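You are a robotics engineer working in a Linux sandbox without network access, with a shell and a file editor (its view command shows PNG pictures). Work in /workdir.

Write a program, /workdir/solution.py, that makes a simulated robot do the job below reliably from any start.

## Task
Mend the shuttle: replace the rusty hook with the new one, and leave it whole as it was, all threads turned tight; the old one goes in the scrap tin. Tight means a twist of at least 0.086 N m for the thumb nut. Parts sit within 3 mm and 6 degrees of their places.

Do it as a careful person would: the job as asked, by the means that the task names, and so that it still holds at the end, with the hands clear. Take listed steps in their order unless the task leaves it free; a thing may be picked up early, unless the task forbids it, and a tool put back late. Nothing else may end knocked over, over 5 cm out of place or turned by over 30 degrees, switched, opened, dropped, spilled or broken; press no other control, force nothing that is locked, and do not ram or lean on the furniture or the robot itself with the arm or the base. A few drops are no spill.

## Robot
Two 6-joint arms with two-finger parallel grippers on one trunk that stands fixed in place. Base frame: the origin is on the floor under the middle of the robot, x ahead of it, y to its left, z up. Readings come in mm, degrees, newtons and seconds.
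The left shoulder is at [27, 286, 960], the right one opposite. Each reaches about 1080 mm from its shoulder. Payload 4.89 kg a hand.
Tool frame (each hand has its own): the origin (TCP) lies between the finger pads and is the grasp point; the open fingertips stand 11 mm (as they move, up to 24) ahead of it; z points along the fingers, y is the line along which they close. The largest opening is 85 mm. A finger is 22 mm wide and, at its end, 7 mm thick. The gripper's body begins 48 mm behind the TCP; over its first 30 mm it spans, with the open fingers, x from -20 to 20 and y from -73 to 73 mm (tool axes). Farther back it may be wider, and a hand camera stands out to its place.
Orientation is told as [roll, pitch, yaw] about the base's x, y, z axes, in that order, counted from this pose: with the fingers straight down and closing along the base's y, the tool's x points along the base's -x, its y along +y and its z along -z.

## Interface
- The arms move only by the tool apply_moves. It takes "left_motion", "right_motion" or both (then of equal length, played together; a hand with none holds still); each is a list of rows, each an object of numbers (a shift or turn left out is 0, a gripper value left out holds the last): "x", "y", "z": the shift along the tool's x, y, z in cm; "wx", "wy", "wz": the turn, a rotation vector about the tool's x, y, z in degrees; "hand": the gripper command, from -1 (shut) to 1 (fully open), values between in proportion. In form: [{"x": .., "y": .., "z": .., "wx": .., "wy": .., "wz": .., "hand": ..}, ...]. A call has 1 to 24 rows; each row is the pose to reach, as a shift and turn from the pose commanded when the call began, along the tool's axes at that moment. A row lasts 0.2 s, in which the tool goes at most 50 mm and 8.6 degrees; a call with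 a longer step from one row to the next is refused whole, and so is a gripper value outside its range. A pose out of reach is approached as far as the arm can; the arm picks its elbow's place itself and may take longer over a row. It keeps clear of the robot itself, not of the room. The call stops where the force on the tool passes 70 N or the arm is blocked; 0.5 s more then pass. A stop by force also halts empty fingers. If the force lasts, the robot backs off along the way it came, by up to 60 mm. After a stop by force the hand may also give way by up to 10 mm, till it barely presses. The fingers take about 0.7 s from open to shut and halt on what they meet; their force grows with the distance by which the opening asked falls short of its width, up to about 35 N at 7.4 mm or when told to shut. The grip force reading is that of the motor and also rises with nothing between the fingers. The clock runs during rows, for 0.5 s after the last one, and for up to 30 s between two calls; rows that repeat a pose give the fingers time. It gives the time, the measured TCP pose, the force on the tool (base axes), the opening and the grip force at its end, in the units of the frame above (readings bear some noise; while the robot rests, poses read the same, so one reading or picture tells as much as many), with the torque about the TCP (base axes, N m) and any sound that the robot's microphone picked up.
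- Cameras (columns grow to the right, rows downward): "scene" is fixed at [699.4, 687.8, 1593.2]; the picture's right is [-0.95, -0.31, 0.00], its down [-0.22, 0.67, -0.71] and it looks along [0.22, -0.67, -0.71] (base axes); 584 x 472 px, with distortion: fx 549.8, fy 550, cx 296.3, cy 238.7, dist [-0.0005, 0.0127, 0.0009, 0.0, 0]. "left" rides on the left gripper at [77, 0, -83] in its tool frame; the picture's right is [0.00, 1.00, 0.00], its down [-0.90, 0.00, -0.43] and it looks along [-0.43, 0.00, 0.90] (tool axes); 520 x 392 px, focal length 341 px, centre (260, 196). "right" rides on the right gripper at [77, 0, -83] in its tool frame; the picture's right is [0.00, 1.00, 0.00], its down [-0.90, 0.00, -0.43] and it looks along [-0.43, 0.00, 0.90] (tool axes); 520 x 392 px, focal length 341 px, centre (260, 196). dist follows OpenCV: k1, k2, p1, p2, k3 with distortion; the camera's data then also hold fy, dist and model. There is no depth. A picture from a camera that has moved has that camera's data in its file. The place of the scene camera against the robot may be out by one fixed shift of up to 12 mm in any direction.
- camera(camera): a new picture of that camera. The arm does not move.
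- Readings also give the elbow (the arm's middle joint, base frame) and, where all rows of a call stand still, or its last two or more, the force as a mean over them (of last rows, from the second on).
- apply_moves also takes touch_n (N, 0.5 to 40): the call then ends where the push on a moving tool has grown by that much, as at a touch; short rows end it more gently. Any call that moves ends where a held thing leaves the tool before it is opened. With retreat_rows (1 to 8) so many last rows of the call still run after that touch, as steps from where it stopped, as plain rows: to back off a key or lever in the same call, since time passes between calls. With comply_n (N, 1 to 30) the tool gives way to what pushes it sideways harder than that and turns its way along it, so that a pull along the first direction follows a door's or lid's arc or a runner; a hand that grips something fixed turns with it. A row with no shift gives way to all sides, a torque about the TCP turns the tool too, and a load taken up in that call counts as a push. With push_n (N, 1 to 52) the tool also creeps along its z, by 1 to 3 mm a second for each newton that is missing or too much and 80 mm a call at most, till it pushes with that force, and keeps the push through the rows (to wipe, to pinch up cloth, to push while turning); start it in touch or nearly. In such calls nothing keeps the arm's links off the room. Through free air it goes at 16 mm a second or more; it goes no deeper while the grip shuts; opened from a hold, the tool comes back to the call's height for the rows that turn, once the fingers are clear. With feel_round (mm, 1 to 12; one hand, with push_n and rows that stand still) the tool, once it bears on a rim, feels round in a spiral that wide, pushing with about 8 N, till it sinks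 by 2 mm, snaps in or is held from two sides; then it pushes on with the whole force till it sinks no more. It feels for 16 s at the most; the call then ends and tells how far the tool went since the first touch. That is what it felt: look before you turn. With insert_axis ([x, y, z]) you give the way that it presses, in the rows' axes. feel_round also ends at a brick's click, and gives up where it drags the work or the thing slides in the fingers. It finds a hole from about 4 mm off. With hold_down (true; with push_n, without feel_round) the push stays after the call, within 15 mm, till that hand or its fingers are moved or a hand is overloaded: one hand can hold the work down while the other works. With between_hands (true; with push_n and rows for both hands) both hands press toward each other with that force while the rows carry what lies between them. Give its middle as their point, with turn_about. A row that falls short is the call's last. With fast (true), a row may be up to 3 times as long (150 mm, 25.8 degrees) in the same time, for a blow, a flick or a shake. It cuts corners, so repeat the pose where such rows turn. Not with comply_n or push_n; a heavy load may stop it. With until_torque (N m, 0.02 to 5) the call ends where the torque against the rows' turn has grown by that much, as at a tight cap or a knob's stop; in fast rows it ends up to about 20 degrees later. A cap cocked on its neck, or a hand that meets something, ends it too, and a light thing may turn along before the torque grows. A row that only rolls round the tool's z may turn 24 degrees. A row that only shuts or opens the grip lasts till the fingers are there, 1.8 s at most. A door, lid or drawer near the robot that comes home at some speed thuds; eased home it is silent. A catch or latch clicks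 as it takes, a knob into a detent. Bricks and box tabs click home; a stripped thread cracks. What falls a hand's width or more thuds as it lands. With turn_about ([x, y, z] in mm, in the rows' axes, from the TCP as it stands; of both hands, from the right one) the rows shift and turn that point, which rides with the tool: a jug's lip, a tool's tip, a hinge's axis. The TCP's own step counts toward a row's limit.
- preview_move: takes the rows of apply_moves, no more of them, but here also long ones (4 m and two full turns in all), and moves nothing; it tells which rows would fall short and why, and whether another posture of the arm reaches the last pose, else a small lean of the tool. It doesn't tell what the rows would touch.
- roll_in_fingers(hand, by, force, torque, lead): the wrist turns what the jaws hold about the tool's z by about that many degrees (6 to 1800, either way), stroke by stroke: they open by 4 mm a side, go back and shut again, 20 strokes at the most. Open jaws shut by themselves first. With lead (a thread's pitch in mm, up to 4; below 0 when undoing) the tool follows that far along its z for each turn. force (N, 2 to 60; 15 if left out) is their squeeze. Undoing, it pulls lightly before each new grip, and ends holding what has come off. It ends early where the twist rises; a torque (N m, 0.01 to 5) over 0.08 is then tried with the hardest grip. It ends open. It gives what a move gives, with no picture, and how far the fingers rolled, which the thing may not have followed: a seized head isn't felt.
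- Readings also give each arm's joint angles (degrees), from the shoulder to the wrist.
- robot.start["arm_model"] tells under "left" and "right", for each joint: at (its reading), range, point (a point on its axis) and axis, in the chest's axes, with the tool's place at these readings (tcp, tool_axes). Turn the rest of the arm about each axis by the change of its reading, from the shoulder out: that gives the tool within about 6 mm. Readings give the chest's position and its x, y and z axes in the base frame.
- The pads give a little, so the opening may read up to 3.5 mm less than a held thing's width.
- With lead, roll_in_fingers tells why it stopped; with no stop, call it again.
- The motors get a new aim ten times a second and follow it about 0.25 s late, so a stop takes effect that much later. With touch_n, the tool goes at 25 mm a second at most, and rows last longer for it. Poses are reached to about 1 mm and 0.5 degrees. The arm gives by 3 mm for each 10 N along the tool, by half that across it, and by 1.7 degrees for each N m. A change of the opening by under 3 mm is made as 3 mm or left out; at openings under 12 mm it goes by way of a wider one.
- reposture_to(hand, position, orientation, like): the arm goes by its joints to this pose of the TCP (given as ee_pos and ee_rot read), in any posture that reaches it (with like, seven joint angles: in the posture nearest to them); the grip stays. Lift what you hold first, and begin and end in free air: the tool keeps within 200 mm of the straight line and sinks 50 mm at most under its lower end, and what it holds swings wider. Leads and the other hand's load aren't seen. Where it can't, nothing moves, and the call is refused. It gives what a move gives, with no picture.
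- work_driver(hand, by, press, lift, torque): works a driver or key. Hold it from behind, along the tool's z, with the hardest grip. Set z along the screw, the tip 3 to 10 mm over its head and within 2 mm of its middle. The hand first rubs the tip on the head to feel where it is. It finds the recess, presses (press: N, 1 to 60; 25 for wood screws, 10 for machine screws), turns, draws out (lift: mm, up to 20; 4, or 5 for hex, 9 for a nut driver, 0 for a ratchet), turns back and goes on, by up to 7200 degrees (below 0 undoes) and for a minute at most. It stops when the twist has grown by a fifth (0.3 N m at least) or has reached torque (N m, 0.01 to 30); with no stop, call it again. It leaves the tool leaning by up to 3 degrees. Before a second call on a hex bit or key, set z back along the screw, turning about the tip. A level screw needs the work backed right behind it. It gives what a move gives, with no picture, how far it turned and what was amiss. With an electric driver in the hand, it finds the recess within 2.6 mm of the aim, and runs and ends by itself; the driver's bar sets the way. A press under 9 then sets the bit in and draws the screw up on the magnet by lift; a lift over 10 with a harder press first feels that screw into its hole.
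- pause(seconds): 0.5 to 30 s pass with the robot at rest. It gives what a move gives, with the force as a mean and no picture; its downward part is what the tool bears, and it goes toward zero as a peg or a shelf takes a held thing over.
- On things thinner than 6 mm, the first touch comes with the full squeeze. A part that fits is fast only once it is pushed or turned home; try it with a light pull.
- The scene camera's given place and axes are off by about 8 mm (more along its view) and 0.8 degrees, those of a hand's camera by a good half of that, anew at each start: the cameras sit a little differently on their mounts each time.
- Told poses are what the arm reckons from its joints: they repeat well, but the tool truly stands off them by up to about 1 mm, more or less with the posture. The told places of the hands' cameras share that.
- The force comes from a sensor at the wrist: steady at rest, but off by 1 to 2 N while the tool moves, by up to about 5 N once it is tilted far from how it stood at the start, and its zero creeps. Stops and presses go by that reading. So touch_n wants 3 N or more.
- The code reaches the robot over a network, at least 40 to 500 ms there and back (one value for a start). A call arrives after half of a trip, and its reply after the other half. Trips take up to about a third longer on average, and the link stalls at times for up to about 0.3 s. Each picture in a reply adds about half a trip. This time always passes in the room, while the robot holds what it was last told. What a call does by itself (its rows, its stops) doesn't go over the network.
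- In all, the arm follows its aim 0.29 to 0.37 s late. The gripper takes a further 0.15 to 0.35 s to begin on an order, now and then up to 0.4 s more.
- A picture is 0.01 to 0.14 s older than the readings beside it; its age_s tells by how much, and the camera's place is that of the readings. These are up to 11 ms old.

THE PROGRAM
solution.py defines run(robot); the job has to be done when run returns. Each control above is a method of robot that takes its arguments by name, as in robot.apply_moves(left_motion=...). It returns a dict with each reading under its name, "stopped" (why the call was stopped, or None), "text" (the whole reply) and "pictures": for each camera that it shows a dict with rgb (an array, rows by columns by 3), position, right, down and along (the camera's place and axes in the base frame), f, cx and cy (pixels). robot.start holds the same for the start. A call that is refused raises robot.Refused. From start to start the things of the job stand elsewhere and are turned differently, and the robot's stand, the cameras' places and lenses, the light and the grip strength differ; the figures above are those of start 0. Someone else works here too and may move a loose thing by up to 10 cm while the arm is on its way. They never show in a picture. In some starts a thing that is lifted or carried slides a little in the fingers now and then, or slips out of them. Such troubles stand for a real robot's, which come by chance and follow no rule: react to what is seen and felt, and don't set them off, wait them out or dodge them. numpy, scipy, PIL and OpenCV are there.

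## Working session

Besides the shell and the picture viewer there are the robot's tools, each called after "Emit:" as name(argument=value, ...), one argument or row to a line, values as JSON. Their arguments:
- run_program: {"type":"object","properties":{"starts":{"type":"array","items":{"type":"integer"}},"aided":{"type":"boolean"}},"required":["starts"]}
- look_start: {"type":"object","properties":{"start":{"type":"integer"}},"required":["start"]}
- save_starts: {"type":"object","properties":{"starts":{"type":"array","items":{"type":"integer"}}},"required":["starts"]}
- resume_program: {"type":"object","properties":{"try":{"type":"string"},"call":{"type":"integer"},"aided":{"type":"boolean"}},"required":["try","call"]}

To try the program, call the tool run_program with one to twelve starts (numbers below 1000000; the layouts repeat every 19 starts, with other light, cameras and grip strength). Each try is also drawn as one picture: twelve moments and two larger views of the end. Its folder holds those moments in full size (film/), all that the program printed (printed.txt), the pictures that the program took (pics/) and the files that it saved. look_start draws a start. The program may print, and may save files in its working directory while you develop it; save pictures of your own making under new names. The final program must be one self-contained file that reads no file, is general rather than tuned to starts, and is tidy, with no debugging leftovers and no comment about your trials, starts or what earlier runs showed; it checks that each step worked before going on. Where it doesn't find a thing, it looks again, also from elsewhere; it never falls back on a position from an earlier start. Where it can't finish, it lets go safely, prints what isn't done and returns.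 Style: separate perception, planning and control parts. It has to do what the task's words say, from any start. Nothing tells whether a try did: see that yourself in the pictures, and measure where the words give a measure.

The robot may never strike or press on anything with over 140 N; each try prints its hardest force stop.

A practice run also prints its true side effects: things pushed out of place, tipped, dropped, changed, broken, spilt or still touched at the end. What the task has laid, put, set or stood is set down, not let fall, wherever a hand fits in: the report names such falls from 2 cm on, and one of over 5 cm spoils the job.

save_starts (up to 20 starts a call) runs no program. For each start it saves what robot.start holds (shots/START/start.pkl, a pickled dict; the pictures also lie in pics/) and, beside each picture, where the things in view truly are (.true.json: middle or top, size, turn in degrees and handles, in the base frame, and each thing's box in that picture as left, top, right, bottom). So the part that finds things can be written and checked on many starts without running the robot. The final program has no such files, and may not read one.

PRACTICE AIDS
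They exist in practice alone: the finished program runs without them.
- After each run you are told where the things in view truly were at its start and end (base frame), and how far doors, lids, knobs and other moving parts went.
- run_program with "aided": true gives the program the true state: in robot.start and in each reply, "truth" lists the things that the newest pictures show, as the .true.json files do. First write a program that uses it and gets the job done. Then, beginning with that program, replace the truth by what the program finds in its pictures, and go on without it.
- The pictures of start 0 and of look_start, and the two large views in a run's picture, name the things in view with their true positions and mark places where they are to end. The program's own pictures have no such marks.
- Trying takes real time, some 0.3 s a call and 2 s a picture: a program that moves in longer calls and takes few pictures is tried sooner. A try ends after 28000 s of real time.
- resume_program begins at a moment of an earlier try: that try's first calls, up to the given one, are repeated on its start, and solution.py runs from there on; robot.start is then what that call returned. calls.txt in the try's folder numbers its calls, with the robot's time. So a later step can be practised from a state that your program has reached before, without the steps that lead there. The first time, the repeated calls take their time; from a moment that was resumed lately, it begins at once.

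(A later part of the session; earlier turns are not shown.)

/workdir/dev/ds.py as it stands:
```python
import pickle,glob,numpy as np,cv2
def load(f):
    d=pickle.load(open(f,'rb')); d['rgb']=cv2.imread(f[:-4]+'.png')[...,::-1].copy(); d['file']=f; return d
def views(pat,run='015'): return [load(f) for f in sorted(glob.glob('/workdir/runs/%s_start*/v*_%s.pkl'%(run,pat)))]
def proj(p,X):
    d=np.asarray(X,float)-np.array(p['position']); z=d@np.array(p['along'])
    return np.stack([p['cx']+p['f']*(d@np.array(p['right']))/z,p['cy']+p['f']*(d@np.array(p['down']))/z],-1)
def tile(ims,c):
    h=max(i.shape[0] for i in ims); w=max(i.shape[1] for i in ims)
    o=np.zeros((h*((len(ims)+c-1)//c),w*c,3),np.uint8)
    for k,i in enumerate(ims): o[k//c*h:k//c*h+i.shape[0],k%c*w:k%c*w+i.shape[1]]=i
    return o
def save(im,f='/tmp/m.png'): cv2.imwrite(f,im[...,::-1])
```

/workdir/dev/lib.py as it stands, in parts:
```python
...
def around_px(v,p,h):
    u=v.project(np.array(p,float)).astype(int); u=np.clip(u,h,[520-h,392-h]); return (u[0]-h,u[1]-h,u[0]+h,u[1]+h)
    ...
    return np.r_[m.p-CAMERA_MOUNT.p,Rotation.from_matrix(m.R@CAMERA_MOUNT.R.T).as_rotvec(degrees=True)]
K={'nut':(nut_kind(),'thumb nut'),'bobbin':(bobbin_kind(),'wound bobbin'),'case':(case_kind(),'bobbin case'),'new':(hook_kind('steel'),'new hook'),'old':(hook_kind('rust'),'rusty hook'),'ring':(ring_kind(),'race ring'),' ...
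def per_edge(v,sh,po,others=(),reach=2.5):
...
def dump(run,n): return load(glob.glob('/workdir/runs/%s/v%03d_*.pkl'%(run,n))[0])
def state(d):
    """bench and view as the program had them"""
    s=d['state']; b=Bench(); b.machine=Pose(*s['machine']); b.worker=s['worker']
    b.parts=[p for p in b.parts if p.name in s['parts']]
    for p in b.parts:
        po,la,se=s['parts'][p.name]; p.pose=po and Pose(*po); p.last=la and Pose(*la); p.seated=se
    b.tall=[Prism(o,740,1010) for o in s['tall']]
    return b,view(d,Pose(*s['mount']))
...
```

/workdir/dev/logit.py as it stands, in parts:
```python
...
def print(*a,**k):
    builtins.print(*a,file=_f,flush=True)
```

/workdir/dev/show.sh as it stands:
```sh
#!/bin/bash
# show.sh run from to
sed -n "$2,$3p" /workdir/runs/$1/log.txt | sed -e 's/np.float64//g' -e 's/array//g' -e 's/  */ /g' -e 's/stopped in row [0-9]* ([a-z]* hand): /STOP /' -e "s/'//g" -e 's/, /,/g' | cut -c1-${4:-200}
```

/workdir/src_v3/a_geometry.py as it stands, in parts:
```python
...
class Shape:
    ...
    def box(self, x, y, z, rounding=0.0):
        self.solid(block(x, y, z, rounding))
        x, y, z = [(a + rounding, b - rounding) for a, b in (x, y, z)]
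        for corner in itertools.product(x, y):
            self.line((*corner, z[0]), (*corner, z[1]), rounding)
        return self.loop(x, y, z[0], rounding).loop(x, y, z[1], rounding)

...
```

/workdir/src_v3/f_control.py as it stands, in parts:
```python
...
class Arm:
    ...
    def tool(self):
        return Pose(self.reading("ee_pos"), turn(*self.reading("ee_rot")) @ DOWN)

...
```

```bash
cd /workdir; grep -h '^>>' runs/025_*/log.txt | grep -v DONE | sed -e 's/array//g' -e 's/np.float64//g' -e 's/  */ /g' | grep -A1 DROP | grep -v '^--' | cut -c1-110 | head -150
```

```text
>> DROP bobbin at [ 1. 114. 37.]
>> LANDED bobbin (([ 3., 115., 9.]), 0) found False None views 20 52
>> DROP inner thumb nut at [ -0. -39. 137.]
>> LANDED inner thumb nut (([ -0., -38., 117.]), 0) found True [ 845. -138. 858.7] y45.8 t0 views 57 58
>> DROP outer thumb nut at [ 1. 115. 37.]
>> LANDED outer thumb nut (([ 2., 116., 21.]), 0) found False None views 63 86
>> DROP inner thumb nut at [ 0. -38. 135.]
>> LANDED inner thumb nut (([ 4., 116., 21.]), 0) found False None views 134 162
>> DROP inner thumb nut at [ -0. 77. 137.]
>> LANDED inner thumb nut (([ 12., 18., 115.]), 90) found True [756.6 -32.2 855.7] y-170.7 t90 views 27 29
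>> DROP outer thumb nut at [ 0. 38. 139.]
>> LANDED outer thumb nut (([ -0., 39., 118.]), 0) found True [745.4 -12.1 857.2] y7.7 t0 views 35 36
>> DROP rusty hook at [ 6. 122. 82.]
>> LANDED rusty hook (([ 7., 127., 7.]), 0) found True [752.5 76.1 747.2] y-38.9 t0 views 44 45
>> DROP outer thumb nut at [ -0. 115. 131.]
>> LANDED outer thumb nut (([ 0., 116., 6.]), 0) found True [745.8 64.3 745.2] y-45.5 t0 views 72 73
>> DROP inner thumb nut at [ 0. 115. 136.]
>> LANDED inner thumb nut (([ -1., 115., 6.]), 0) found True [744.3 63.6 745.2] y-0.0 t0 views 78 79
>> DROP bobbin at [ 0. 115. 102.]
>> LANDED bobbin (([ -0., 116., 6.]), 0) found True [745.1 64.7 745.7] y-0.0 t0 views 84 85
>> DROP bobbin case at [ -0. 115. 139.]
>> LANDED bobbin case (([ 3., 138., 8.]), 0) found True [747.8 86. 747.2] y19.2 t0 views 90 91
>> DROP cover at [-153. 0. 117.]
>> LANDED cover (([-146., -17., 21.]), 0) found True [648.5 -67.6 759.5] y0.2 t0 views 12 13
>> DROP inner thumb nut at [ 1. -39. 137.]
>> LANDED inner thumb nut (([ 0., -38., 118.]), 0) found True [794.8 -88.3 858. ] y76.7 t0 views 27 28
>> DROP outer thumb nut at [ 0. 115. 34.]
>> LANDED outer thumb nut (([ 0., 115., 6.]), 0) found True [795.1 65.3 745.5] y0.1 t0 views 37 38
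>> DROP race ring at [-58. -0. 134.]
>> LANDED race ring (([-18., -1., 110.]), 45) found True [777.2 -50.5 850.3] y1.9 t45 views 44 45
>> DROP new hook at [ -1. 115. 82.]
>> LANDED new hook (([-13., 115., 7.]), 0) found True [781.9 64.8 747.5] y179.8 t0 views 81 82
>> DROP bobbin at [ 0. 115. 119.]
>> LANDED bobbin (([ -2., 115., 6.]), 0) found True [794.2 65.9 746. ] y22.4 t0 views 132 133
>> DROP bobbin case at [ 0. 115. 138.]
>> LANDED bobbin case (([-1823., 474., -728.]), 90) found False [795.5 -49.3 856.5] y11.1 t0 views 186 234
>> DROP cover at [-18. 0. 165.]
>> LANDED cover (([-174., -4., 20.]), 180) found True [622.5 -51.9 760. ] y178.2 t180 views 316 318
>> DROP cover at [-96. 0. 171.]
>> LANDED cover (([-149., -15., 21.]), 180) found True [694.5 -63. 759.1] y-127.9 t180 views 12 13
>> DROP inner thumb nut at [ 3. 96. 136.]
>> LANDED inner thumb nut (([ 4., 40., 126.]), 0) found True [847.4 -10.2 864.9] y0.5 t1 views 27 32
>> DROP rusty hook at [ 2. 117. 138.]
>> LANDED rusty hook (([ 7., 124., 30.]), 0) found True [851. 75.7 768.6] y0.5 t0 views 44 45
>> DROP new hook at [ 3. 115. 100.]
>> LANDED new hook (([20., 69., 8.]), 180) found False [858.1 24.3 757.8] y-136.7 t165 views 56 79
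>> DROP race ring at [-153. -0. 134.]
>> LANDED race ring (([-154., -2., 12.]), 8) found True [690.4 -51.5 750.8] y11.6 t8 views 121 122
>> DROP outer thumb nut at [-152. 116. 83.]
>> LANDED outer thumb nut (([-153., 114., 19.]), 0) found True [691.9 64.7 756.7] y22.3 t0 views 136 137
>> DROP inner thumb nut at [-66. 115. 83.]
>> LANDED inner thumb nut (([-98., 112., 9.]), 90) found False [746.5 61.7 752.1] y-65.4 t103 views 145 151
>> DROP bobbin at [ 3. 116. 136.]
>> LANDED bobbin (([ 42., 188., 7.]), 0) found True [887.3 140.3 745.2] y22.3 t0 views 203 204
>> DROP cover at [-153. -210. 81.]
>> LANDED cover (([-155., -225., 21.]), 180) found True [ 689. -273.1 759.2] y10.6 t180 views 251 252
>> DROP bobbin case at [ 0. 116. 88.]
>> LANDED bobbin case (([ 6., 146., 9.]), 180) found True [701.5 95.7 746.6] y176.3 t180 views 17 18
>> DROP inner thumb nut at [ -0. -39. 139.]
>> LANDED inner thumb nut (([ -0., -38., 119.]), 0) found True [695.3 -87.8 855.6] y31.0 t0 views 27 28
>> DROP outer thumb nut at [ 0. 38. 139.]
>> LANDED outer thumb nut (([ -0., 38., 119.]), 0) found True [695.1 -12.2 856.6] y23.7 t0 views 33 34
>> DROP race ring at [-153. -0. 32.]
>> LANDED race ring (([-152., -1., 12.]), 9) found True [543.1 -51.7 750. ] y5.8 t9 views 39 40
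>> DROP rusty hook at [ 0. 115. 62.]
>> LANDED rusty hook (([ -2., 113., 11.]), 8) found True [693.2 63.3 748.9] y0.0 t7 views 46 47
>> DROP new hook at [ 35. 114. 138.]
>> LANDED new hook (([ 35., 114., 8.]), 0) found True [730.1 64.3 746.6] y-0.3 t0 views 56 57
>> DROP race ring at [-153. 0. 100.]
>> LANDED race ring (([-151., 1., 12.]), 9) found True [544.1 -49.5 750. ] y3.4 t9 views 68 69
>> DROP inner thumb nut at [ 0. 115. 102.]
>> LANDED inner thumb nut (([ -1., 115., 7.]), 0) found True [694.2 63.5 744.6] y0.2 t0 views 77 78
>> DROP bobbin at [ -0. 115. 136.]
>> LANDED bobbin (([ 2., 114., 7.]), 0) found True [695.6 62.8 745.1] y-0.1 t0 views 83 84
>> DROP bobbin case at [-152. 163. 61.]
>> LANDED bobbin case (([-152., 157., 9.]), 180) found True [541.6 104.9 746.6] y25.4 t180 views 89 90
>> DROP cover at [ -1. 1. 152.]
>> LANDED cover (([ -0., 1., 111.]), 0) found True [695.1 -50.5 849.1] y0.5 t0 views 102 103
>> DROP cover at [-153. -0. 48.]
>> LANDED cover (([-159., -6., 20.]), 0) found True [ 536. -156.8 759.9] y20.2 t0 views 12 13
>> DROP bobbin at [ -1. 115. 136.]
>> LANDED bobbin (([ -0., 44., 126.]), 0) found True [ 694.8 -106.2 865.5] y22.9 t1 views 24 25
>> DROP inner thumb nut at [ -0. -38. 138.]
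>> LANDED inner thumb nut (([ 0., -38., 119.]), 0) found True [ 695.2 -188.3 856.1] y88.6 t0 views 31 32
>> DROP outer thumb nut at [ -1. 38. 138.]
>> LANDED outer thumb nut (([ -0., 39., 119.]), 0) found True [ 695.1 -112. 856.1] y76.8 t0 views 37 38
>> DROP race ring at [-153. 1. 135.]
>> LANDED race ring (([-102., 4., 5.]), 180) found True [ 593.4 -147.1 743.1] y20.5 t0 views 43 45
>> DROP rusty hook at [ 0. 97. 137.]
>> LANDED rusty hook (([ 0., 21., 127.]), 6) found False [ 695. -130. 856.5] y-179.9 t175 views 53 54
>> DROP new hook at [ -0. 116. 138.]
>> LANDED new hook (([ -2., 115., 8.]), 0) found True [694.2 -35.1 746.6] y45.0 t0 views 95 96
>> DROP race ring at [-38. -0. 134.]
>> LANDED race ring (([-88., 1., 25.]), 120) found False None views 107 118
>> DROP outer thumb nut at [ 0. 115. 112.]
>> LANDED outer thumb nut (([ -1., 115., 7.]), 0) found True [694.2 -35.4 744.6] y44.7 t0 views 123 124
>> DROP inner thumb nut at [ 0. 114. 118.]
>> LANDED inner thumb nut (([ -4., 114., 7.]), 0) found True [691.1 -35.7 744.6] y44.8 t0 views 129 130
>> DROP bobbin at [ 1. 116. 102.]
>> LANDED bobbin (([ 0., 115., 7.]), 0) found True [695.5 -35.7 745.1] y-0.1 t0 views 135 136
>> DROP bobbin case at [ -1. -0. 139.]
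>> LANDED bobbin case (([ 1., 189., 9.]), 180) found True [695.4 38.5 746.6] y-8.9 t0 views 141 143
>> DROP cover at [-153. 0. 165.]
>> LANDED cover (([-143., -9., 25.]), 8) found True [ 551.6 -160.4 763.2] y1.6 t7 views 191 192
>> DROP bobbin case at [ 1. 78. 138.]
>> LANDED bobbin case (([-38., 19., 97.]), 166) found False [ 745.3 -100.5 856.5] y-31.2 t0 views 17 52
>> DROP bobbin at [ -1. 115. 136.]
>> LANDED bobbin (([ -9., 170., 6.]), 0) found True [736.6 70. 746. ] y22.8 t0 views 98 99
>> DROP inner thumb nut at [ -0. -38. 139.]
>> LANDED inner thumb nut (([ 0., -38., 118.]), 0) found True [ 745. -138.2 858. ] y0.3 t0 views 105 106
>> DROP outer thumb nut at [ -0. 38. 139.]
>> LANDED outer thumb nut (([ -0., 38., 118.]), 0) found True [745.2 -62.2 857.5] y69.1 t0 views 111 112
>> DROP new hook at [ 0. 115. 62.]
>> LANDED new hook (([ 0., 116., 7.]), 0) found True [749.4 14.5 747.5] y31.0 t0 views 130 131
>> DROP race ring at [-153. 0. 118.]
>> LANDED race ring (([-153., -0., 11.]), 9) found True [ 595.3 -100.5 751.5] y6.2 t9 views 142 143
>> DROP bobbin at [ 0. -0. 128.]
>> LANDED bobbin (([ -1., 0., 115.]), 0) found True [ 747.6 -100.5 855. ] y0.1 t0 views 155 156
>> DROP cover at [-152. 0. 165.]
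>> LANDED cover (([-148., -31., 20.]), 0) found True [ 600.6 -131.1 760. ] y15.4 t0 views 161 162
>> DROP cover at [ 0. -0. 133.]
>> DROP bobbin case at [ 0. 115. 36.]
>> LANDED bobbin case (([ 1., 115., 8.]), 0) found True [844.4 -34.9 747.9] y4.9 t0 views 17 18
>> DROP bobbin at [ 0. 114. 52.]
>> LANDED bobbin (([ -3., 114., 9.]), 90) found True [840.7 -35.8 748. ] y-89.5 t91 views 24 25
>> DROP inner thumb nut at [ 0. -38. 140.]
>> LANDED inner thumb nut (([ 1., -38., 118.]), 0) found True [ 844.4 -188.2 857.9] y0.1 t0 views 31 32
>> DROP outer thumb nut at [ 0. 115. 75.]
>> LANDED outer thumb nut (([ -0., 114., 6.]), 0) found True [844.1 -35.8 745.9] y-0.0 t0 views 37 38
>> DROP race ring at [-85. -50. 134.]
>> LANDED race ring (([-31., -17., 106.]), 8) found True [ 812.3 -167.1 846.6] y-4.9 t8 views 44 49
>> DROP rusty hook at [ 0. 96. 138.]
>> LANDED rusty hook (([ 1., 21., 126.]), 5) found False [ 844.5 -129.7 857. ] y-179.8 t174 views 73 74
>> DROP new hook at [-148. 118. 88.]
>> LANDED new hook (([-154., 129., 7.]), 0) found False None views 85 105
>> DROP outer thumb nut at [ -0. 115. 113.]
>> LANDED outer thumb nut (([ 1., 114., 6.]), 0) found True [844. -35.5 745.8] y-44.9 t0 views 125 126
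>> DROP bobbin at [ 1. 116. 136.]
>> LANDED bobbin (([ 2., 116., 6.]), 0) found True [845.7 -34.3 746.3] y0.1 t0 views 141 142
>> DROP bobbin case at [ 0. 39. 138.]
>> LANDED bobbin case (([-57., 98., 8.]), 180) found True [786.8 -53.8 747.8] y-65.5 t0 views 304 305
>> DROP cover at [-19. -0. 168.]
>> LANDED cover (([-983., -30., -674.]), 180) found False None views 332 370
>> DROP cover at [-153. -1. 168.]
>> LANDED cover (([-144., -2., 19.]), 0) found True [ 650.8 -150.8 761. ] y3.1 t0 views 12 13
>> DROP bobbin case at [ -1. 57. 138.]
>> LANDED bobbin case (([ -1., 18., 126.]), 4) found True [ 794.3 -130.3 867.6] y1.0 t0 views 21 29
>> DROP bobbin at [ -0. 77. 136.]
>> LANDED bobbin (([ -6., 20., 115.]), 90) found True [ 789.9 -128. 858.2] y168.0 t90 views 35 37
>> DROP inner thumb nut at [ -0. -38. 140.]
```

```bash
cd /workdir; python - <<'E'
import cv2,glob,numpy as np
fs=sorted(glob.glob('runs/026_start203/pics/*.png'))[-9:]
print(fs)
ims=[cv2.imread(f) for f in fs]
cv2.imwrite('/tmp/m.png',np.vstack([np.hstack(ims[i:i+3]) for i in (0,3,6)]))
E
```

```text
['runs/026_start203/pics/396_right.png', 'runs/026_start203/pics/410_right.png', 'runs/026_start203/pics/414_right.png', 'runs/026_start203/pics/421_right.png', 'runs/026_start203/pics/425_right.png', 'runs/026_start203/pics/429_right.png', 'runs/026_start203/pics/434_right.png', 'runs/026_start203/pics/443_right.png', 'runs/026_start203/pics/460_right.png']
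```

View /tmp/m.png

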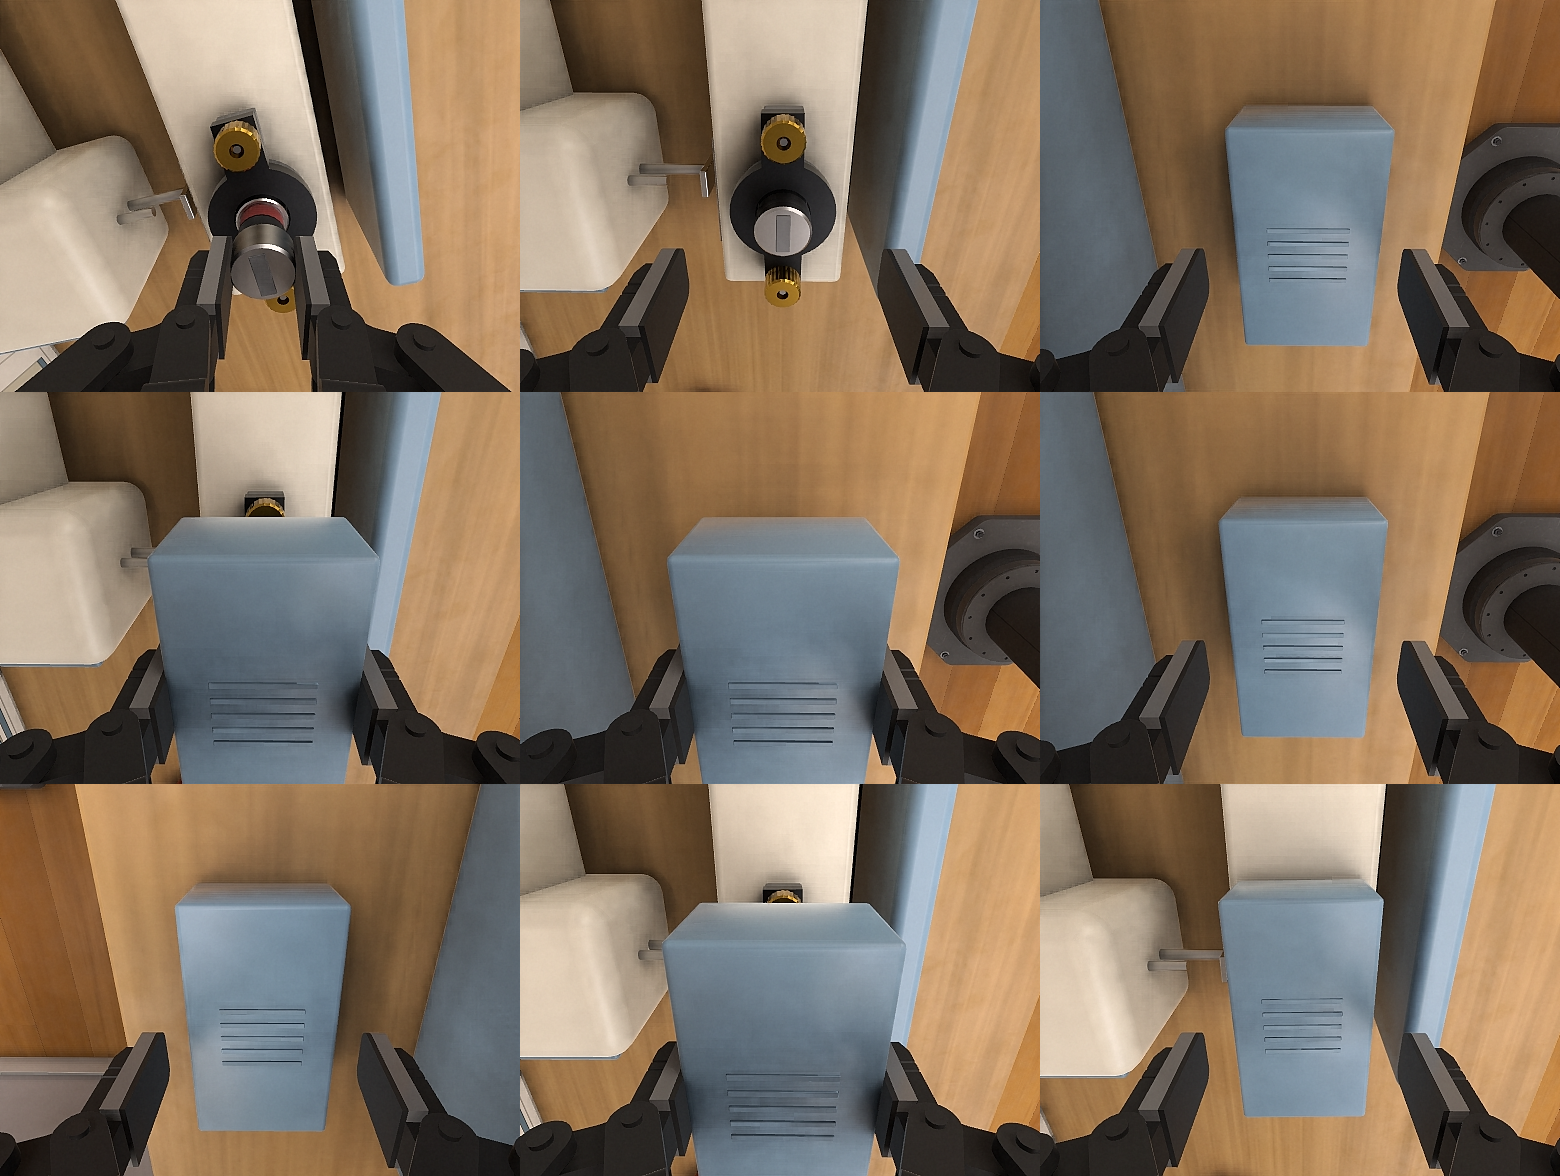

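```bash
cd /workdir; export OMP_NUM_THREADS=1; python - <<'E'
exec(open('/workdir/dev/lib.py').read())
ims=[]
for run,ns,name in (('025_start135',(141,142,143),'bobbin case'),('025_start137',(304,305),'bobbin case'),('025_start134',(17,18,89),'bobbin case')):
    for n in ns:
        d=dump(run,n); b,v=state(d); t=[t for t in d['truth'] if t['name']==name]
        if not t: continue
        t=t[0]; box=around_px(v,t['centre'],45); ims.append(cv2.resize(d['rgb'][box[1]:box[3],box[0]:box[2]],None,fx=4,fy=4,interpolation=cv2.INTER_CUBIC)); print(run,n,t['centre'],t['tilt'])
save(tile(ims,4))
E
grep -n "thumb nut.*t1[78][0-9] *(\|thumb nut.*t1[78][0-9]$" runs/02[2345]_*/log.txt | grep "confirm\|measure" | cut -c1-190 | sed 's/  */ /g' | awk -F: '{c[$1]++; if(c[$1]<=4) print}'
```

```text
025_start135 141 [696.0, 39.0, 748.0] 180
025_start135 142 [696.0, 39.0, 748.0] 180
025_start137 304 [787.0, -53.0, 748.0] 180
025_start137 305 [787.0, -53.0, 748.0] 180
025_start134 17 [701.0, 96.0, 748.0] 180
025_start134 18 [701.0, 96.0, 748.0] 180
025_start134 89 [542.0, 105.0, 748.0] 180
runs/023_start18/log.txt:142: confirm inner thumb nut [800.2 66.5 744.8] y0.3 t0 sc 0.77 | true [801.0, 67.0, 746.0] y-169 t180 (0.0s)
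runs/023_start18/log.txt:150: measure_hold inner thumb nut [-0.5 0. 19.1] -> [-0.5 -0.2 19.1] world [641.5 30.2 772.8] y-157.1 t0 | true [642.0, 29.0, 774.0] y10 t180 (0.0s)
runs/023_start18/log.txt:155: confirm inner thumb nut [641. 30.3 744.8] y-157.3 t0 sc 0.84 | true [642.0, 29.0, 746.0] y11 t180 (0.0s)
runs/025_start133/log.txt:1065: measure_hold inner thumb nut [ 0.5 0. 19.2] -> [ 0.4 0. 19.1] world [844.9 -87.3 875.1] y-179.6 t0 | true [845.0, -88.0, 876.0] y74 t180 (0.0s)
runs/025_start133/log.txt:1073: measure_hold inner thumb nut [ 0.4 0. 19.1] -> [ 0.4 0. 19.1] world [845.1 -87.6 871.3] y-179.6 t0 | true [845.0, -89.0, 873.0] y74 t180 (0.0s)
runs/025_start133/log.txt:1087: measure_hold inner thumb nut [ 0.4 0. 19.1] -> [ 0.5 -0. 19.1] world [691.7 30.5 772.5] y-157.2 t0 | true [692.0, 29.0, 774.0] y96 t180 (0.0s)
runs/025_start133/log.txt:1092: confirm inner thumb nut [691.4 29.7 744.7] y-157.2 t0 sc 0.82 | true [692.0, 29.0, 746.0] y96 t180 (0.0s)
runs/025_start138/log.txt:677: confirm inner thumb nut [765. -34.9 746.6] y0.8 t0 sc 0.79 | true [764.0, -35.0, 746.0] y-180 t180 (0.0s)
runs/025_start138/log.txt:685: measure_hold inner thumb nut [-0.2 0. 18.7] -> [-0.2 -0. 18.7] world [ 795.5 -187.7 876.6] y136.1 t0 | true [795.0, -189.0, 876.0] y-44 t179 (0.0s)
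runs/025_start138/log.txt:693: measure_hold inner thumb nut [-0.2 -0. 18.7] -> [-0.2 -0. 18.6] world [ 795.5 -187.4 873. ] y136.5 t1 | true [795.0, -188.0, 873.0] y-44 t179 (0.0s)
runs/025_start138/log.txt:771: confirm inner thumb nut [639.9 -60.8 746.6] y1.1 t0 sc 0.78 | true [641.0, -60.0, 746.0] y114 t180 (0.0s)
```

View /tmp/m.png

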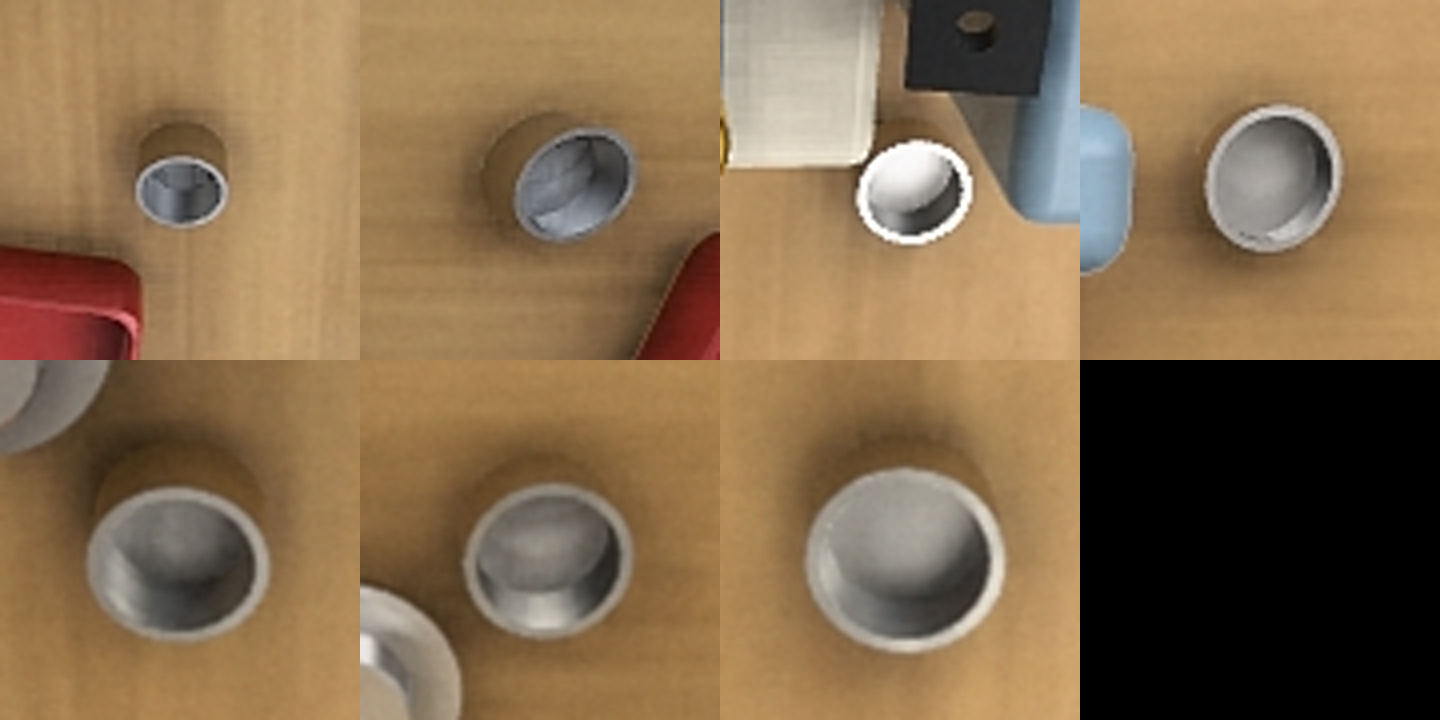

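```bash
cd /workdir; cat dev/t_loc2.py; grep -h '^>> \(LANDED\|EXTRA\|LOST\)' runs/025_start130/log.txt | sed -e 's/array//g' -e 's/np.float64//g' -e 's/  */ /g' | cut -c1-150; dev/show.sh 025_start130 140 200 170 | grep -v '^ c[0-9]'
```

```text
exec(open('/workdir/dev/t_loc.py').read().split("if __name__")[0])
import re,sys
def cases():
    for f in sorted(glob.glob('/workdir/runs/02*/log.txt')):
        run=f.split('/')[3]
        for l in open(f):
            m=re.match(r'>> (LANDED|EXTRA) ([a-z ]+?) [\(\[].* views (\d+) (\d+)',l)
            if m and int(m[4])>int(m[3]): yield run,m[1],m[2],int(m[3]),int(m[4]),'found True' in l
if __name__=='__main__':
    k,K_=int(sys.argv[1]),int(sys.argv[2])
    for i,(run,w,name,a,b_,ok) in enumerate(cases()):
        if i%K_!=k or (len(sys.argv)>3 and ok and b_==a+1): continue
        print(w,ok,end=' '); b,p,r,vs=case(run,(a,a+1),name)
        if b_>a+1 and not (r and r.score>SURE): print('     ',end=''); case(run,(a,a+1,a+2),name)
>> LANDED bobbin (([ 3., 115., 9.]), 0) found False None views 20 52
>> EXTRA bobbin [848.0, 15.0, 750.0] 0 views 53 55
>> LOST bobbin the bobbin isn't to be seen
>> LANDED inner thumb nut (([ -0., -38., 117.]), 0) found True [ 845. -138. 858.7] y45.8 t0 views 57 58
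>> LANDED outer thumb nut (([ 2., 116., 21.]), 0) found False None views 63 86
>> EXTRA outer thumb nut [847.0, 16.0, 762.0] 0 views 87 89
>> LOST outer thumb nut the outer thumb nut isn't to be seen
>> LANDED inner thumb nut (([ 4., 116., 21.]), 0) found False None views 134 162
>> EXTRA inner thumb nut [849.0, 16.0, 762.0] 0 views 163 165
>> LOST inner thumb nut the inner thumb nut isn't to be seen
 locate bobbin [779.7 3.8 760. ] y65.3 t83 0.36 (5.9s)
 v026 inspect c106
 leads bobbin [692.7 74.7 761.6] y22.1 t0 0.57; [760.6 21.1 772.3] y113.0 t90 0.39 | true [848.0,15.0,750.0] y22 t0 (0.9s)
 locate bobbin [776.2 4.9 759.1] y62.7 t83 0.32 (6.2s)
 v027 inspect c111
 leads bobbin [886.8 128.5 750.2] y22.1 t0 0.25; [1074.3 426.9 750.8] y105.3 t90 0.17 | true [848.0,15.0,750.0] y22 t0 (1.1s)
 v028 inspect c115
 leads bobbin [870.9 138.6 754.3] y135.4 t90 0.13; [870.9 138.7 754.3] y110.0 t90 0.13 | true [848.0,15.0,750.0] y22 t0 (0.7s)
 locate bobbin [886.4 124.3 754.3] y153.7 t90 0.04 (3.2s)
 v029 inspect c121
 leads bobbin [878.1 145.4 761.2] y22.1 t0 0.75; [876.7 45.7 754.3] y88.4 t90 0.33 | true [848.0,15.0,750.0] y22 t0 (1.0s)
 locate bobbin [876.5 45.6 754.3] y86.2 t90 0.14 (5.9s)
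 v030 search c124
 leads bobbin [871.9 135.8 761.2] y22.1 t0 0.55; [772.3 -36.1 860.7] y147.7 t90 0.14 | true [848.0,15.0,750.0] y22 t0 (0.6s)
 v031 search c126
 leads bobbin [699.5 74.6 761.6] y22.1 t0 0.43; [ 648.4 -276.8 750.8] y66.4 t90 0.19 | true [848.0,15.0,750.0] y22 t0 (0.8s)
 v032 search c128
 leads bobbin [870.1 143.8 761.2] y22.1 t0 0.45; [595.8 349.6 746.7] y22.1 t0 0.45 | true [848.0,15.0,750.0] y22 t0 (0.7s)
 v033 inspect c131
 leads bobbin [492.9 261. 750.8] y2.5 t90 0.32; [498.5 257.3 746.7] y22.1 t0 0.24 | true [848.0,15.0,750.0] y22 t0 (0.6s)
 v034 inspect c135
 leads bobbin [581.9 414.9 746.7] y22.1 t0 0.24; [587.9 429.4 750.8] y52.2 t90 0.20 | true [848.0,15.0,750.0] y22 t0 (0.6s)
 locate bobbin [588.8 430.5 750.8] y52.2 t90 0.12 (6.3s)
 v035 inspect c139
 leads bobbin [513.9 380.2 746.7] y22.1 t0 0.16; [486.8 313.7 750.8] y41.3 t90 0.16 | true [848.0,15.0,750.0] y22 t0 (1.3s)
 locate bobbin [486.8 313.7 750.8] y41.4 t90 0.08 (7.8s)
 v036 search c142
 leads bobbin [871.2 141.3 761.2] y22.1 t0 0.59; [871.2 141.2 761.2] y22.1 t0 0.59 | true [848.0,15.0,750.0] y22 t0 (0.8s)
 v037 search c145
 leads bobbin [687.1 64. 761.6] y22.1 t0 0.42; [783.1 75.8 754.3] y42.9 t90 0.36 | true [848.0,15.0,750.0] y22 t0 (0.9s)
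```

```bash
cd /workdir; for r in runs/025_*; do grep '^>> \(LANDED\|EXTRA\|LOST\)' $r/log.txt | grep -v "found True" | sed -e 's/array//g' -e 's/np.float64//g' -e 's/  */ /g' -e "s|^|${r#runs/025_} |" | cut -c1-150; done
```

```text
start130 >> LANDED bobbin (([ 3., 115., 9.]), 0) found False None views 20 52
start130 >> EXTRA bobbin [848.0, 15.0, 750.0] 0 views 53 55
start130 >> LOST bobbin the bobbin isn't to be seen
start130 >> LANDED outer thumb nut (([ 2., 116., 21.]), 0) found False None views 63 86
start130 >> EXTRA outer thumb nut [847.0, 16.0, 762.0] 0 views 87 89
start130 >> LOST outer thumb nut the outer thumb nut isn't to be seen
start130 >> LANDED inner thumb nut (([ 4., 116., 21.]), 0) found False None views 134 162
start130 >> EXTRA inner thumb nut [849.0, 16.0, 762.0] 0 views 163 165
start130 >> LOST inner thumb nut the inner thumb nut isn't to be seen
start132 >> LOST race ring no hand can get at the race ring
start132 >> LOST rusty hook the rusty hook isn't to be seen
start132 >> LOST new hook the new hook couldn't be put in its place
start132 >> LOST bobbin the bobbin couldn't be put in its place
start132 >> LANDED bobbin case (([-1823., 474., -728.]), 90) found False [795.5 -49.3 856.5] y11.1 t0 views 186 234
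start132 >> EXTRA bobbin case [-1025.0, 433.0, 12.0] 90 views 235 234
start132 >> LOST bobbin case no hand can get at the bobbin case
start133 >> LANDED new hook (([20., 69., 8.]), 180) found False [858.1 24.3 757.8] y-136.7 t165 views 56 79
start133 >> EXTRA new hook [864.0, 20.0, 747.0] 180 views 80 79
start133 >> LOST new hook the new hook isn't to be seen
start133 >> LANDED inner thumb nut (([-98., 112., 9.]), 90) found False [746.5 61.7 752.1] y-65.4 t103 views 145 151
start133 >> EXTRA inner thumb nut [746.0, 62.0, 748.0] 90 views 152 151
start133 >> LOST inner thumb nut the inner thumb nut couldn't be put in its place
start133 >> LOST bobbin no hand can get at the bobbin
start134 >> LOST bobbin case the bobbin case couldn't be put in its place
start135 >> LANDED rusty hook (([ 0., 21., 127.]), 6) found False [ 695. -130. 856.5] y-179.9 t175 views 53 54
start135 >> EXTRA rusty hook [695.0, -129.0, 866.0] 6 views 55 57
start135 >> LOST rusty hook the rusty hook couldn't be put in its place
start135 >> LANDED race ring (([-88., 1., 25.]), 120) found False None views 107 118
start135 >> EXTRA race ring [607.0, -149.0, 764.0] 120 views 119 121
start135 >> LOST race ring the race ring isn't to be seen
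start135 >> LOST bobbin case the bobbin case couldn't be put in its place
start135 >> LOST cover the cover couldn't be put in its place
start136 >> LANDED bobbin case (([-38., 19., 97.]), 166) found False [ 745.3 -100.5 856.5] y-31.2 t0 views 17 52
start136 >> EXTRA bobbin case [707.0, -81.0, 837.0] 166 views 53 55
start136 >> LOST bobbin case no hand can get at the bobbin case
start137 >> LOST race ring no hand can get at the race ring
start137 >> LANDED rusty hook (([ 1., 21., 126.]), 5) found False [ 844.5 -129.7 857. ] y-179.8 t174 views 73 74
start137 >> EXTRA rusty hook [845.0, -129.0, 866.0] 5 views 75 77
start137 >> LANDED new hook (([-154., 129., 7.]), 0) found False None views 85 105
start137 >> EXTRA new hook [690.0, -21.0, 747.0] 0 views 106 108
start137 >> LOST new hook the new hook isn't to be seen
start137 >> LOST bobbin the bobbin couldn't be put in its place
start137 >> LANDED cover (([-983., -30., -674.]), 180) found False None views 332 370
start137 >> EXTRA cover [-139.0, -182.0, 66.0] 180 views 371 370
start137 >> LOST cover the cover isn't to be seen
start138 >> LOST inner thumb nut the inner thumb nut couldn't be put in its place
start138 >> LANDED bobbin case (([ -3., 19., 118.]), 88) found False [ 816.1 -118.5 842.5] y90.8 t74 views 131 137
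start138 >> EXTRA bobbin case [792.0, -131.0, 859.0] 88 views 138 140
start138 >> LOST bobbin case no hand can get at the bobbin case
start138 >> LOST cover the cover couldn't be put in its place
start140 >> LANDED cover (([-575., -166., -720.]), 0) found False [ 582.4 -167. 868.5] y-179.8 t102 views 12 55
start140 >> EXTRA cover [71.0, -268.0, 20.0] 0 views 56 55
start140 >> LOST cover the cover couldn't be put in its place
start140 >> LOST new hook the new hook isn't to be seen
start140 >> LANDED outer thumb nut (([ 4., 92., 7.]), 0) found False [647.7 -6.8 739.7] y45.2 t2 views 510 512
start140 >> EXTRA outer thumb nut [648.0, -8.0, 746.0] 0 views 513 515
start140 >> LANDED bobbin (([ 1., 40., 126.]), 0) found False [831.5 214.9 754.7] y69.0 t50 views 529 564
start140 >> EXTRA bobbin [645.0, -60.0, 865.0] 0 views 565 567
start140 >> LOST bobbin no hand can get at the bobbin
start141 >> LOST outer thumb nut the outer thumb nut isn't to be seen
start141 >> LOST bobbin case the bobbin case couldn't be put in its place
```

```bash
cd /workdir; export OMP_NUM_THREADS=1; python - <<'E'
exec(open('/workdir/dev/lib.py').read())
ims=[]
for run,ns,name in (('025_start130',(20,21,53),'wound bobbin'),('025_start137',(85,86,106),'new hook'),('025_start133',(56,57,58),'new hook'),('025_start135',(53,54,55),'rusty hook'),('025_start136',(17,18,53),'bobbin case'),('025_start138',(131,132,138),'bobbin case'),('025_start135',(107,108,119),'race ring'),('025_start140',(510,511,513),'thumb nut')):
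    for n in ns:
        d=dump(run,n); b,v=state(d); t=[t for t in d['truth'] if t['name']==name]
        t=min(t,key=lambda t:np.linalg.norm(np.array(t['centre'])-d['p'])) if t else None
        c=t['centre'] if t else d['p']+80*v.tool.R[:,2]
        box=around_px(v,c,80); im=cv2.resize(d['rgb'][box[1]:box[3],box[0]:box[2]],None,fx=1.7,fy=1.7,interpolation=cv2.INTER_CUBIC); cv2.putText(im,'%s %d'%(run[-3:],n),(3,14),0,0.5,(0,255,0),1); ims.append(im)
save(tile(ims,6))
E
```

```text
(no output)
```

View /tmp/m.png

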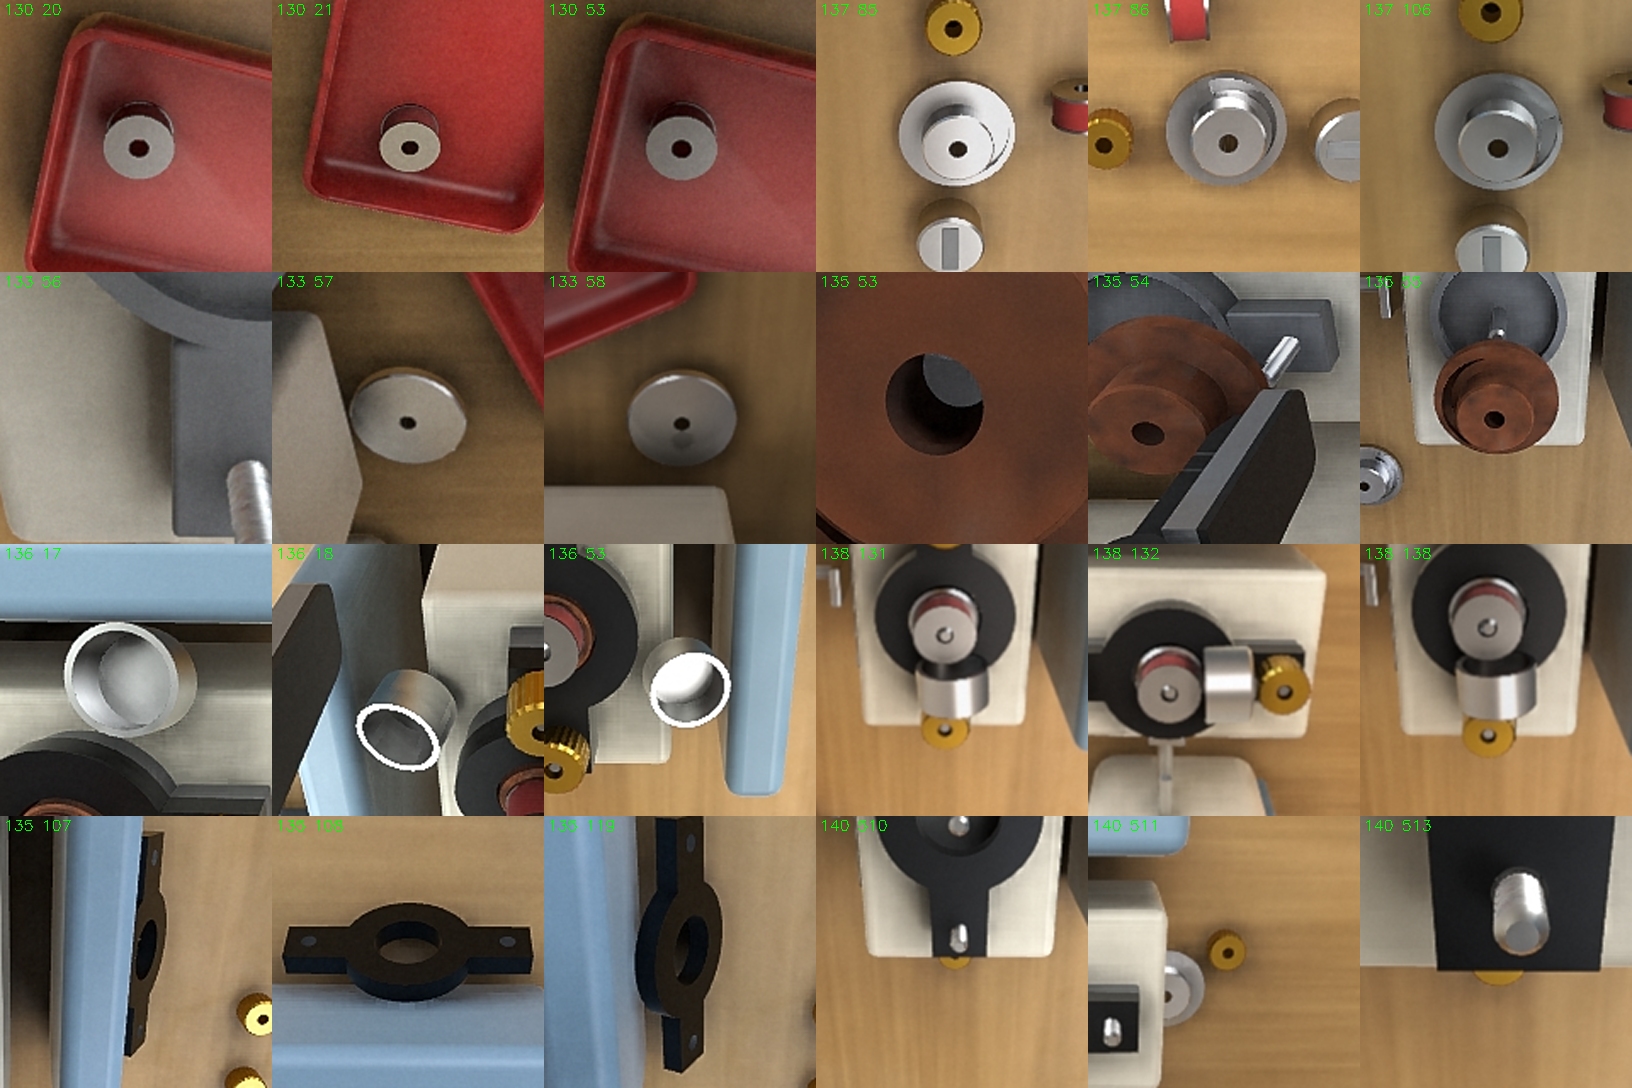

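```bash
cd /workdir; export OMP_NUM_THREADS=1; for r in "025_start130 v020 v023" "025_start137 v085 v089" "025_start133 v056 v060" "025_start140 v510 v513"; do set -- $r; sed -n "/$2 /,/$3 /p" runs/$1/log.txt | grep -v '^      c[0-9]' | sed -e 's/  */ /g' | cut -c1-190; echo; done
```

```text
 v020 inspect c80
 leads bobbin [707.7 58.9 761.6] y22.1 t0 0.48; [875.9 126.1 761.2] y22.1 t0 0.38 | true [848.0, 15.0, 750.0] y22 t0 (1.5s)
 v021 inspect c85
 leads bobbin [771.7 -28.9 856.6] y22.1 t0 0.12; [874.1 137.5 754.3] y131.5 t90 0.11 | true [848.0, 15.0, 750.0] y22 t0 (1.0s)
 locate bobbin [875.3 126. 761.2] y22.1 t0 0.22 (3.8s)
 v022 inspect c90
 leads bobbin [777.2 -50. 750.8] y59.5 t90 0.24; [784.6 -49.3 746.7] y22.1 t0 0.18 | true [848.0, 15.0, 750.0] y22 t0 (1.1s)
 locate bobbin [782.1 62.9 762.4] y-62.1 t115 0.32 (5.4s)
 v023 search c95

 v085 inspect c411
 leads new hook [691.6 -29.9 768. ] y-179.9 t0 0.51; [690.2 -30.8 768. ] y0.1 t180 0.38 | true [690.0, -21.0, 747.0] y140 t0 (0.4s)
 v086 inspect c415
 leads new hook [682.7 -23.8 768. ] y-179.9 t0 0.46; [680.8 -22.3 768. ] y0.1 t180 0.34 | true [690.0, -21.0, 747.0] y140 t0 (0.3s)
 locate new hook [682.8 -23.6 768. ] y-179.9 t0 0.24 (6.7s)
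 v087 inspect c419
 leads new hook [688.9 -20.7 747.9] y-179.9 t0 0.70; [688.9 -20.7 747.9] y-179.9 t0 0.70 | true [690.0, -21.0, 747.0] y140 t0 (0.4s)
 locate new hook [682.7 -23.7 768. ] y-179.9 t0 0.16 (10.3s)
 v088 search c423
 leads new hook [690.2 -26.7 768. ] y0.1 t180 0.73; [689.8 -24.9 768. ] y-179.9 t0 0.63 | true [690.0, -21.0, 747.0] y140 t0 (0.3s)
 v089 inspect c426

 v056 inspect c289
 leads new hook [708. 102.5 761.7] y44.7 t0 0.32; [701.8 96.1 761.7] y-135.3 t180 0.25 | true [864.0, 20.0, 747.0] y94 t180 (0.5s)
 v057 inspect c293
 leads new hook [863.3 20.5 746.7] y-135.3 t180 0.89; [873.5 18.7 746.7] y44.7 t0 0.41 | true [864.0, 20.0, 747.0] y94 t180 (0.1s)
 locate new hook [802.4 7.4 861.9] y54.7 t45 0.20 (7.6s)
 v058 inspect c299
 leads new hook [863.9 19.2 746.7] y-135.3 t180 0.91; [865.5 10.6 746.7] y44.7 t0 0.39 | true [864.0, 20.0, 747.0] y94 t180 (0.3s)
 locate new hook [708.3 102.3 761.7] y44.7 t0 0.10 (7.0s)
 v059 search c303
 leads new hook [864.4 21.2 746.7] y-135.3 t180 0.66; [864.9 23. 746.7] y44.7 t0 0.46 | true [864.0, 20.0, 747.0] y94 t180 (0.2s)
 v060 inspect c306

 v510 inspect c1616
 leads outer thumb nut [502.9 -30.4 756. ] y45.2 t0 0.38; [644.7 -63.7 851.6] y45.2 t0 0.22 | true [648.0, -8.0, 746.0] y154 t0 (0.5s)
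 v511 inspect c1618
 leads outer thumb nut [646.4 -7.4 744.5] y45.2 t0 0.86; [646. -9.3 748. ] y14.4 t90 0.32 | true [648.0, -8.0, 746.0] y154 t0 (0.1s)
 locate outer thumb nut [646.4 -7.4 744.5] y45.2 t0 0.43 (2.8s)
 v512 inspect c1620
 leads outer thumb nut [647.9 -6.6 744.5] y45.2 t0 0.84; [503.2 -16.9 756. ] y45.2 t0 0.41 | true [648.0, -8.0, 746.0] y154 t0 (0.4s)
 locate outer thumb nut [647.7 -6.8 739.7] y45.2 t2 0.81 (0.6s)
>> LANDED outer thumb nut (array([ 4., 92., 7.]), 0) found False [647.7 -6.8 739.7] y45.2 t2 views 510 512
 v513 approach c1624
```

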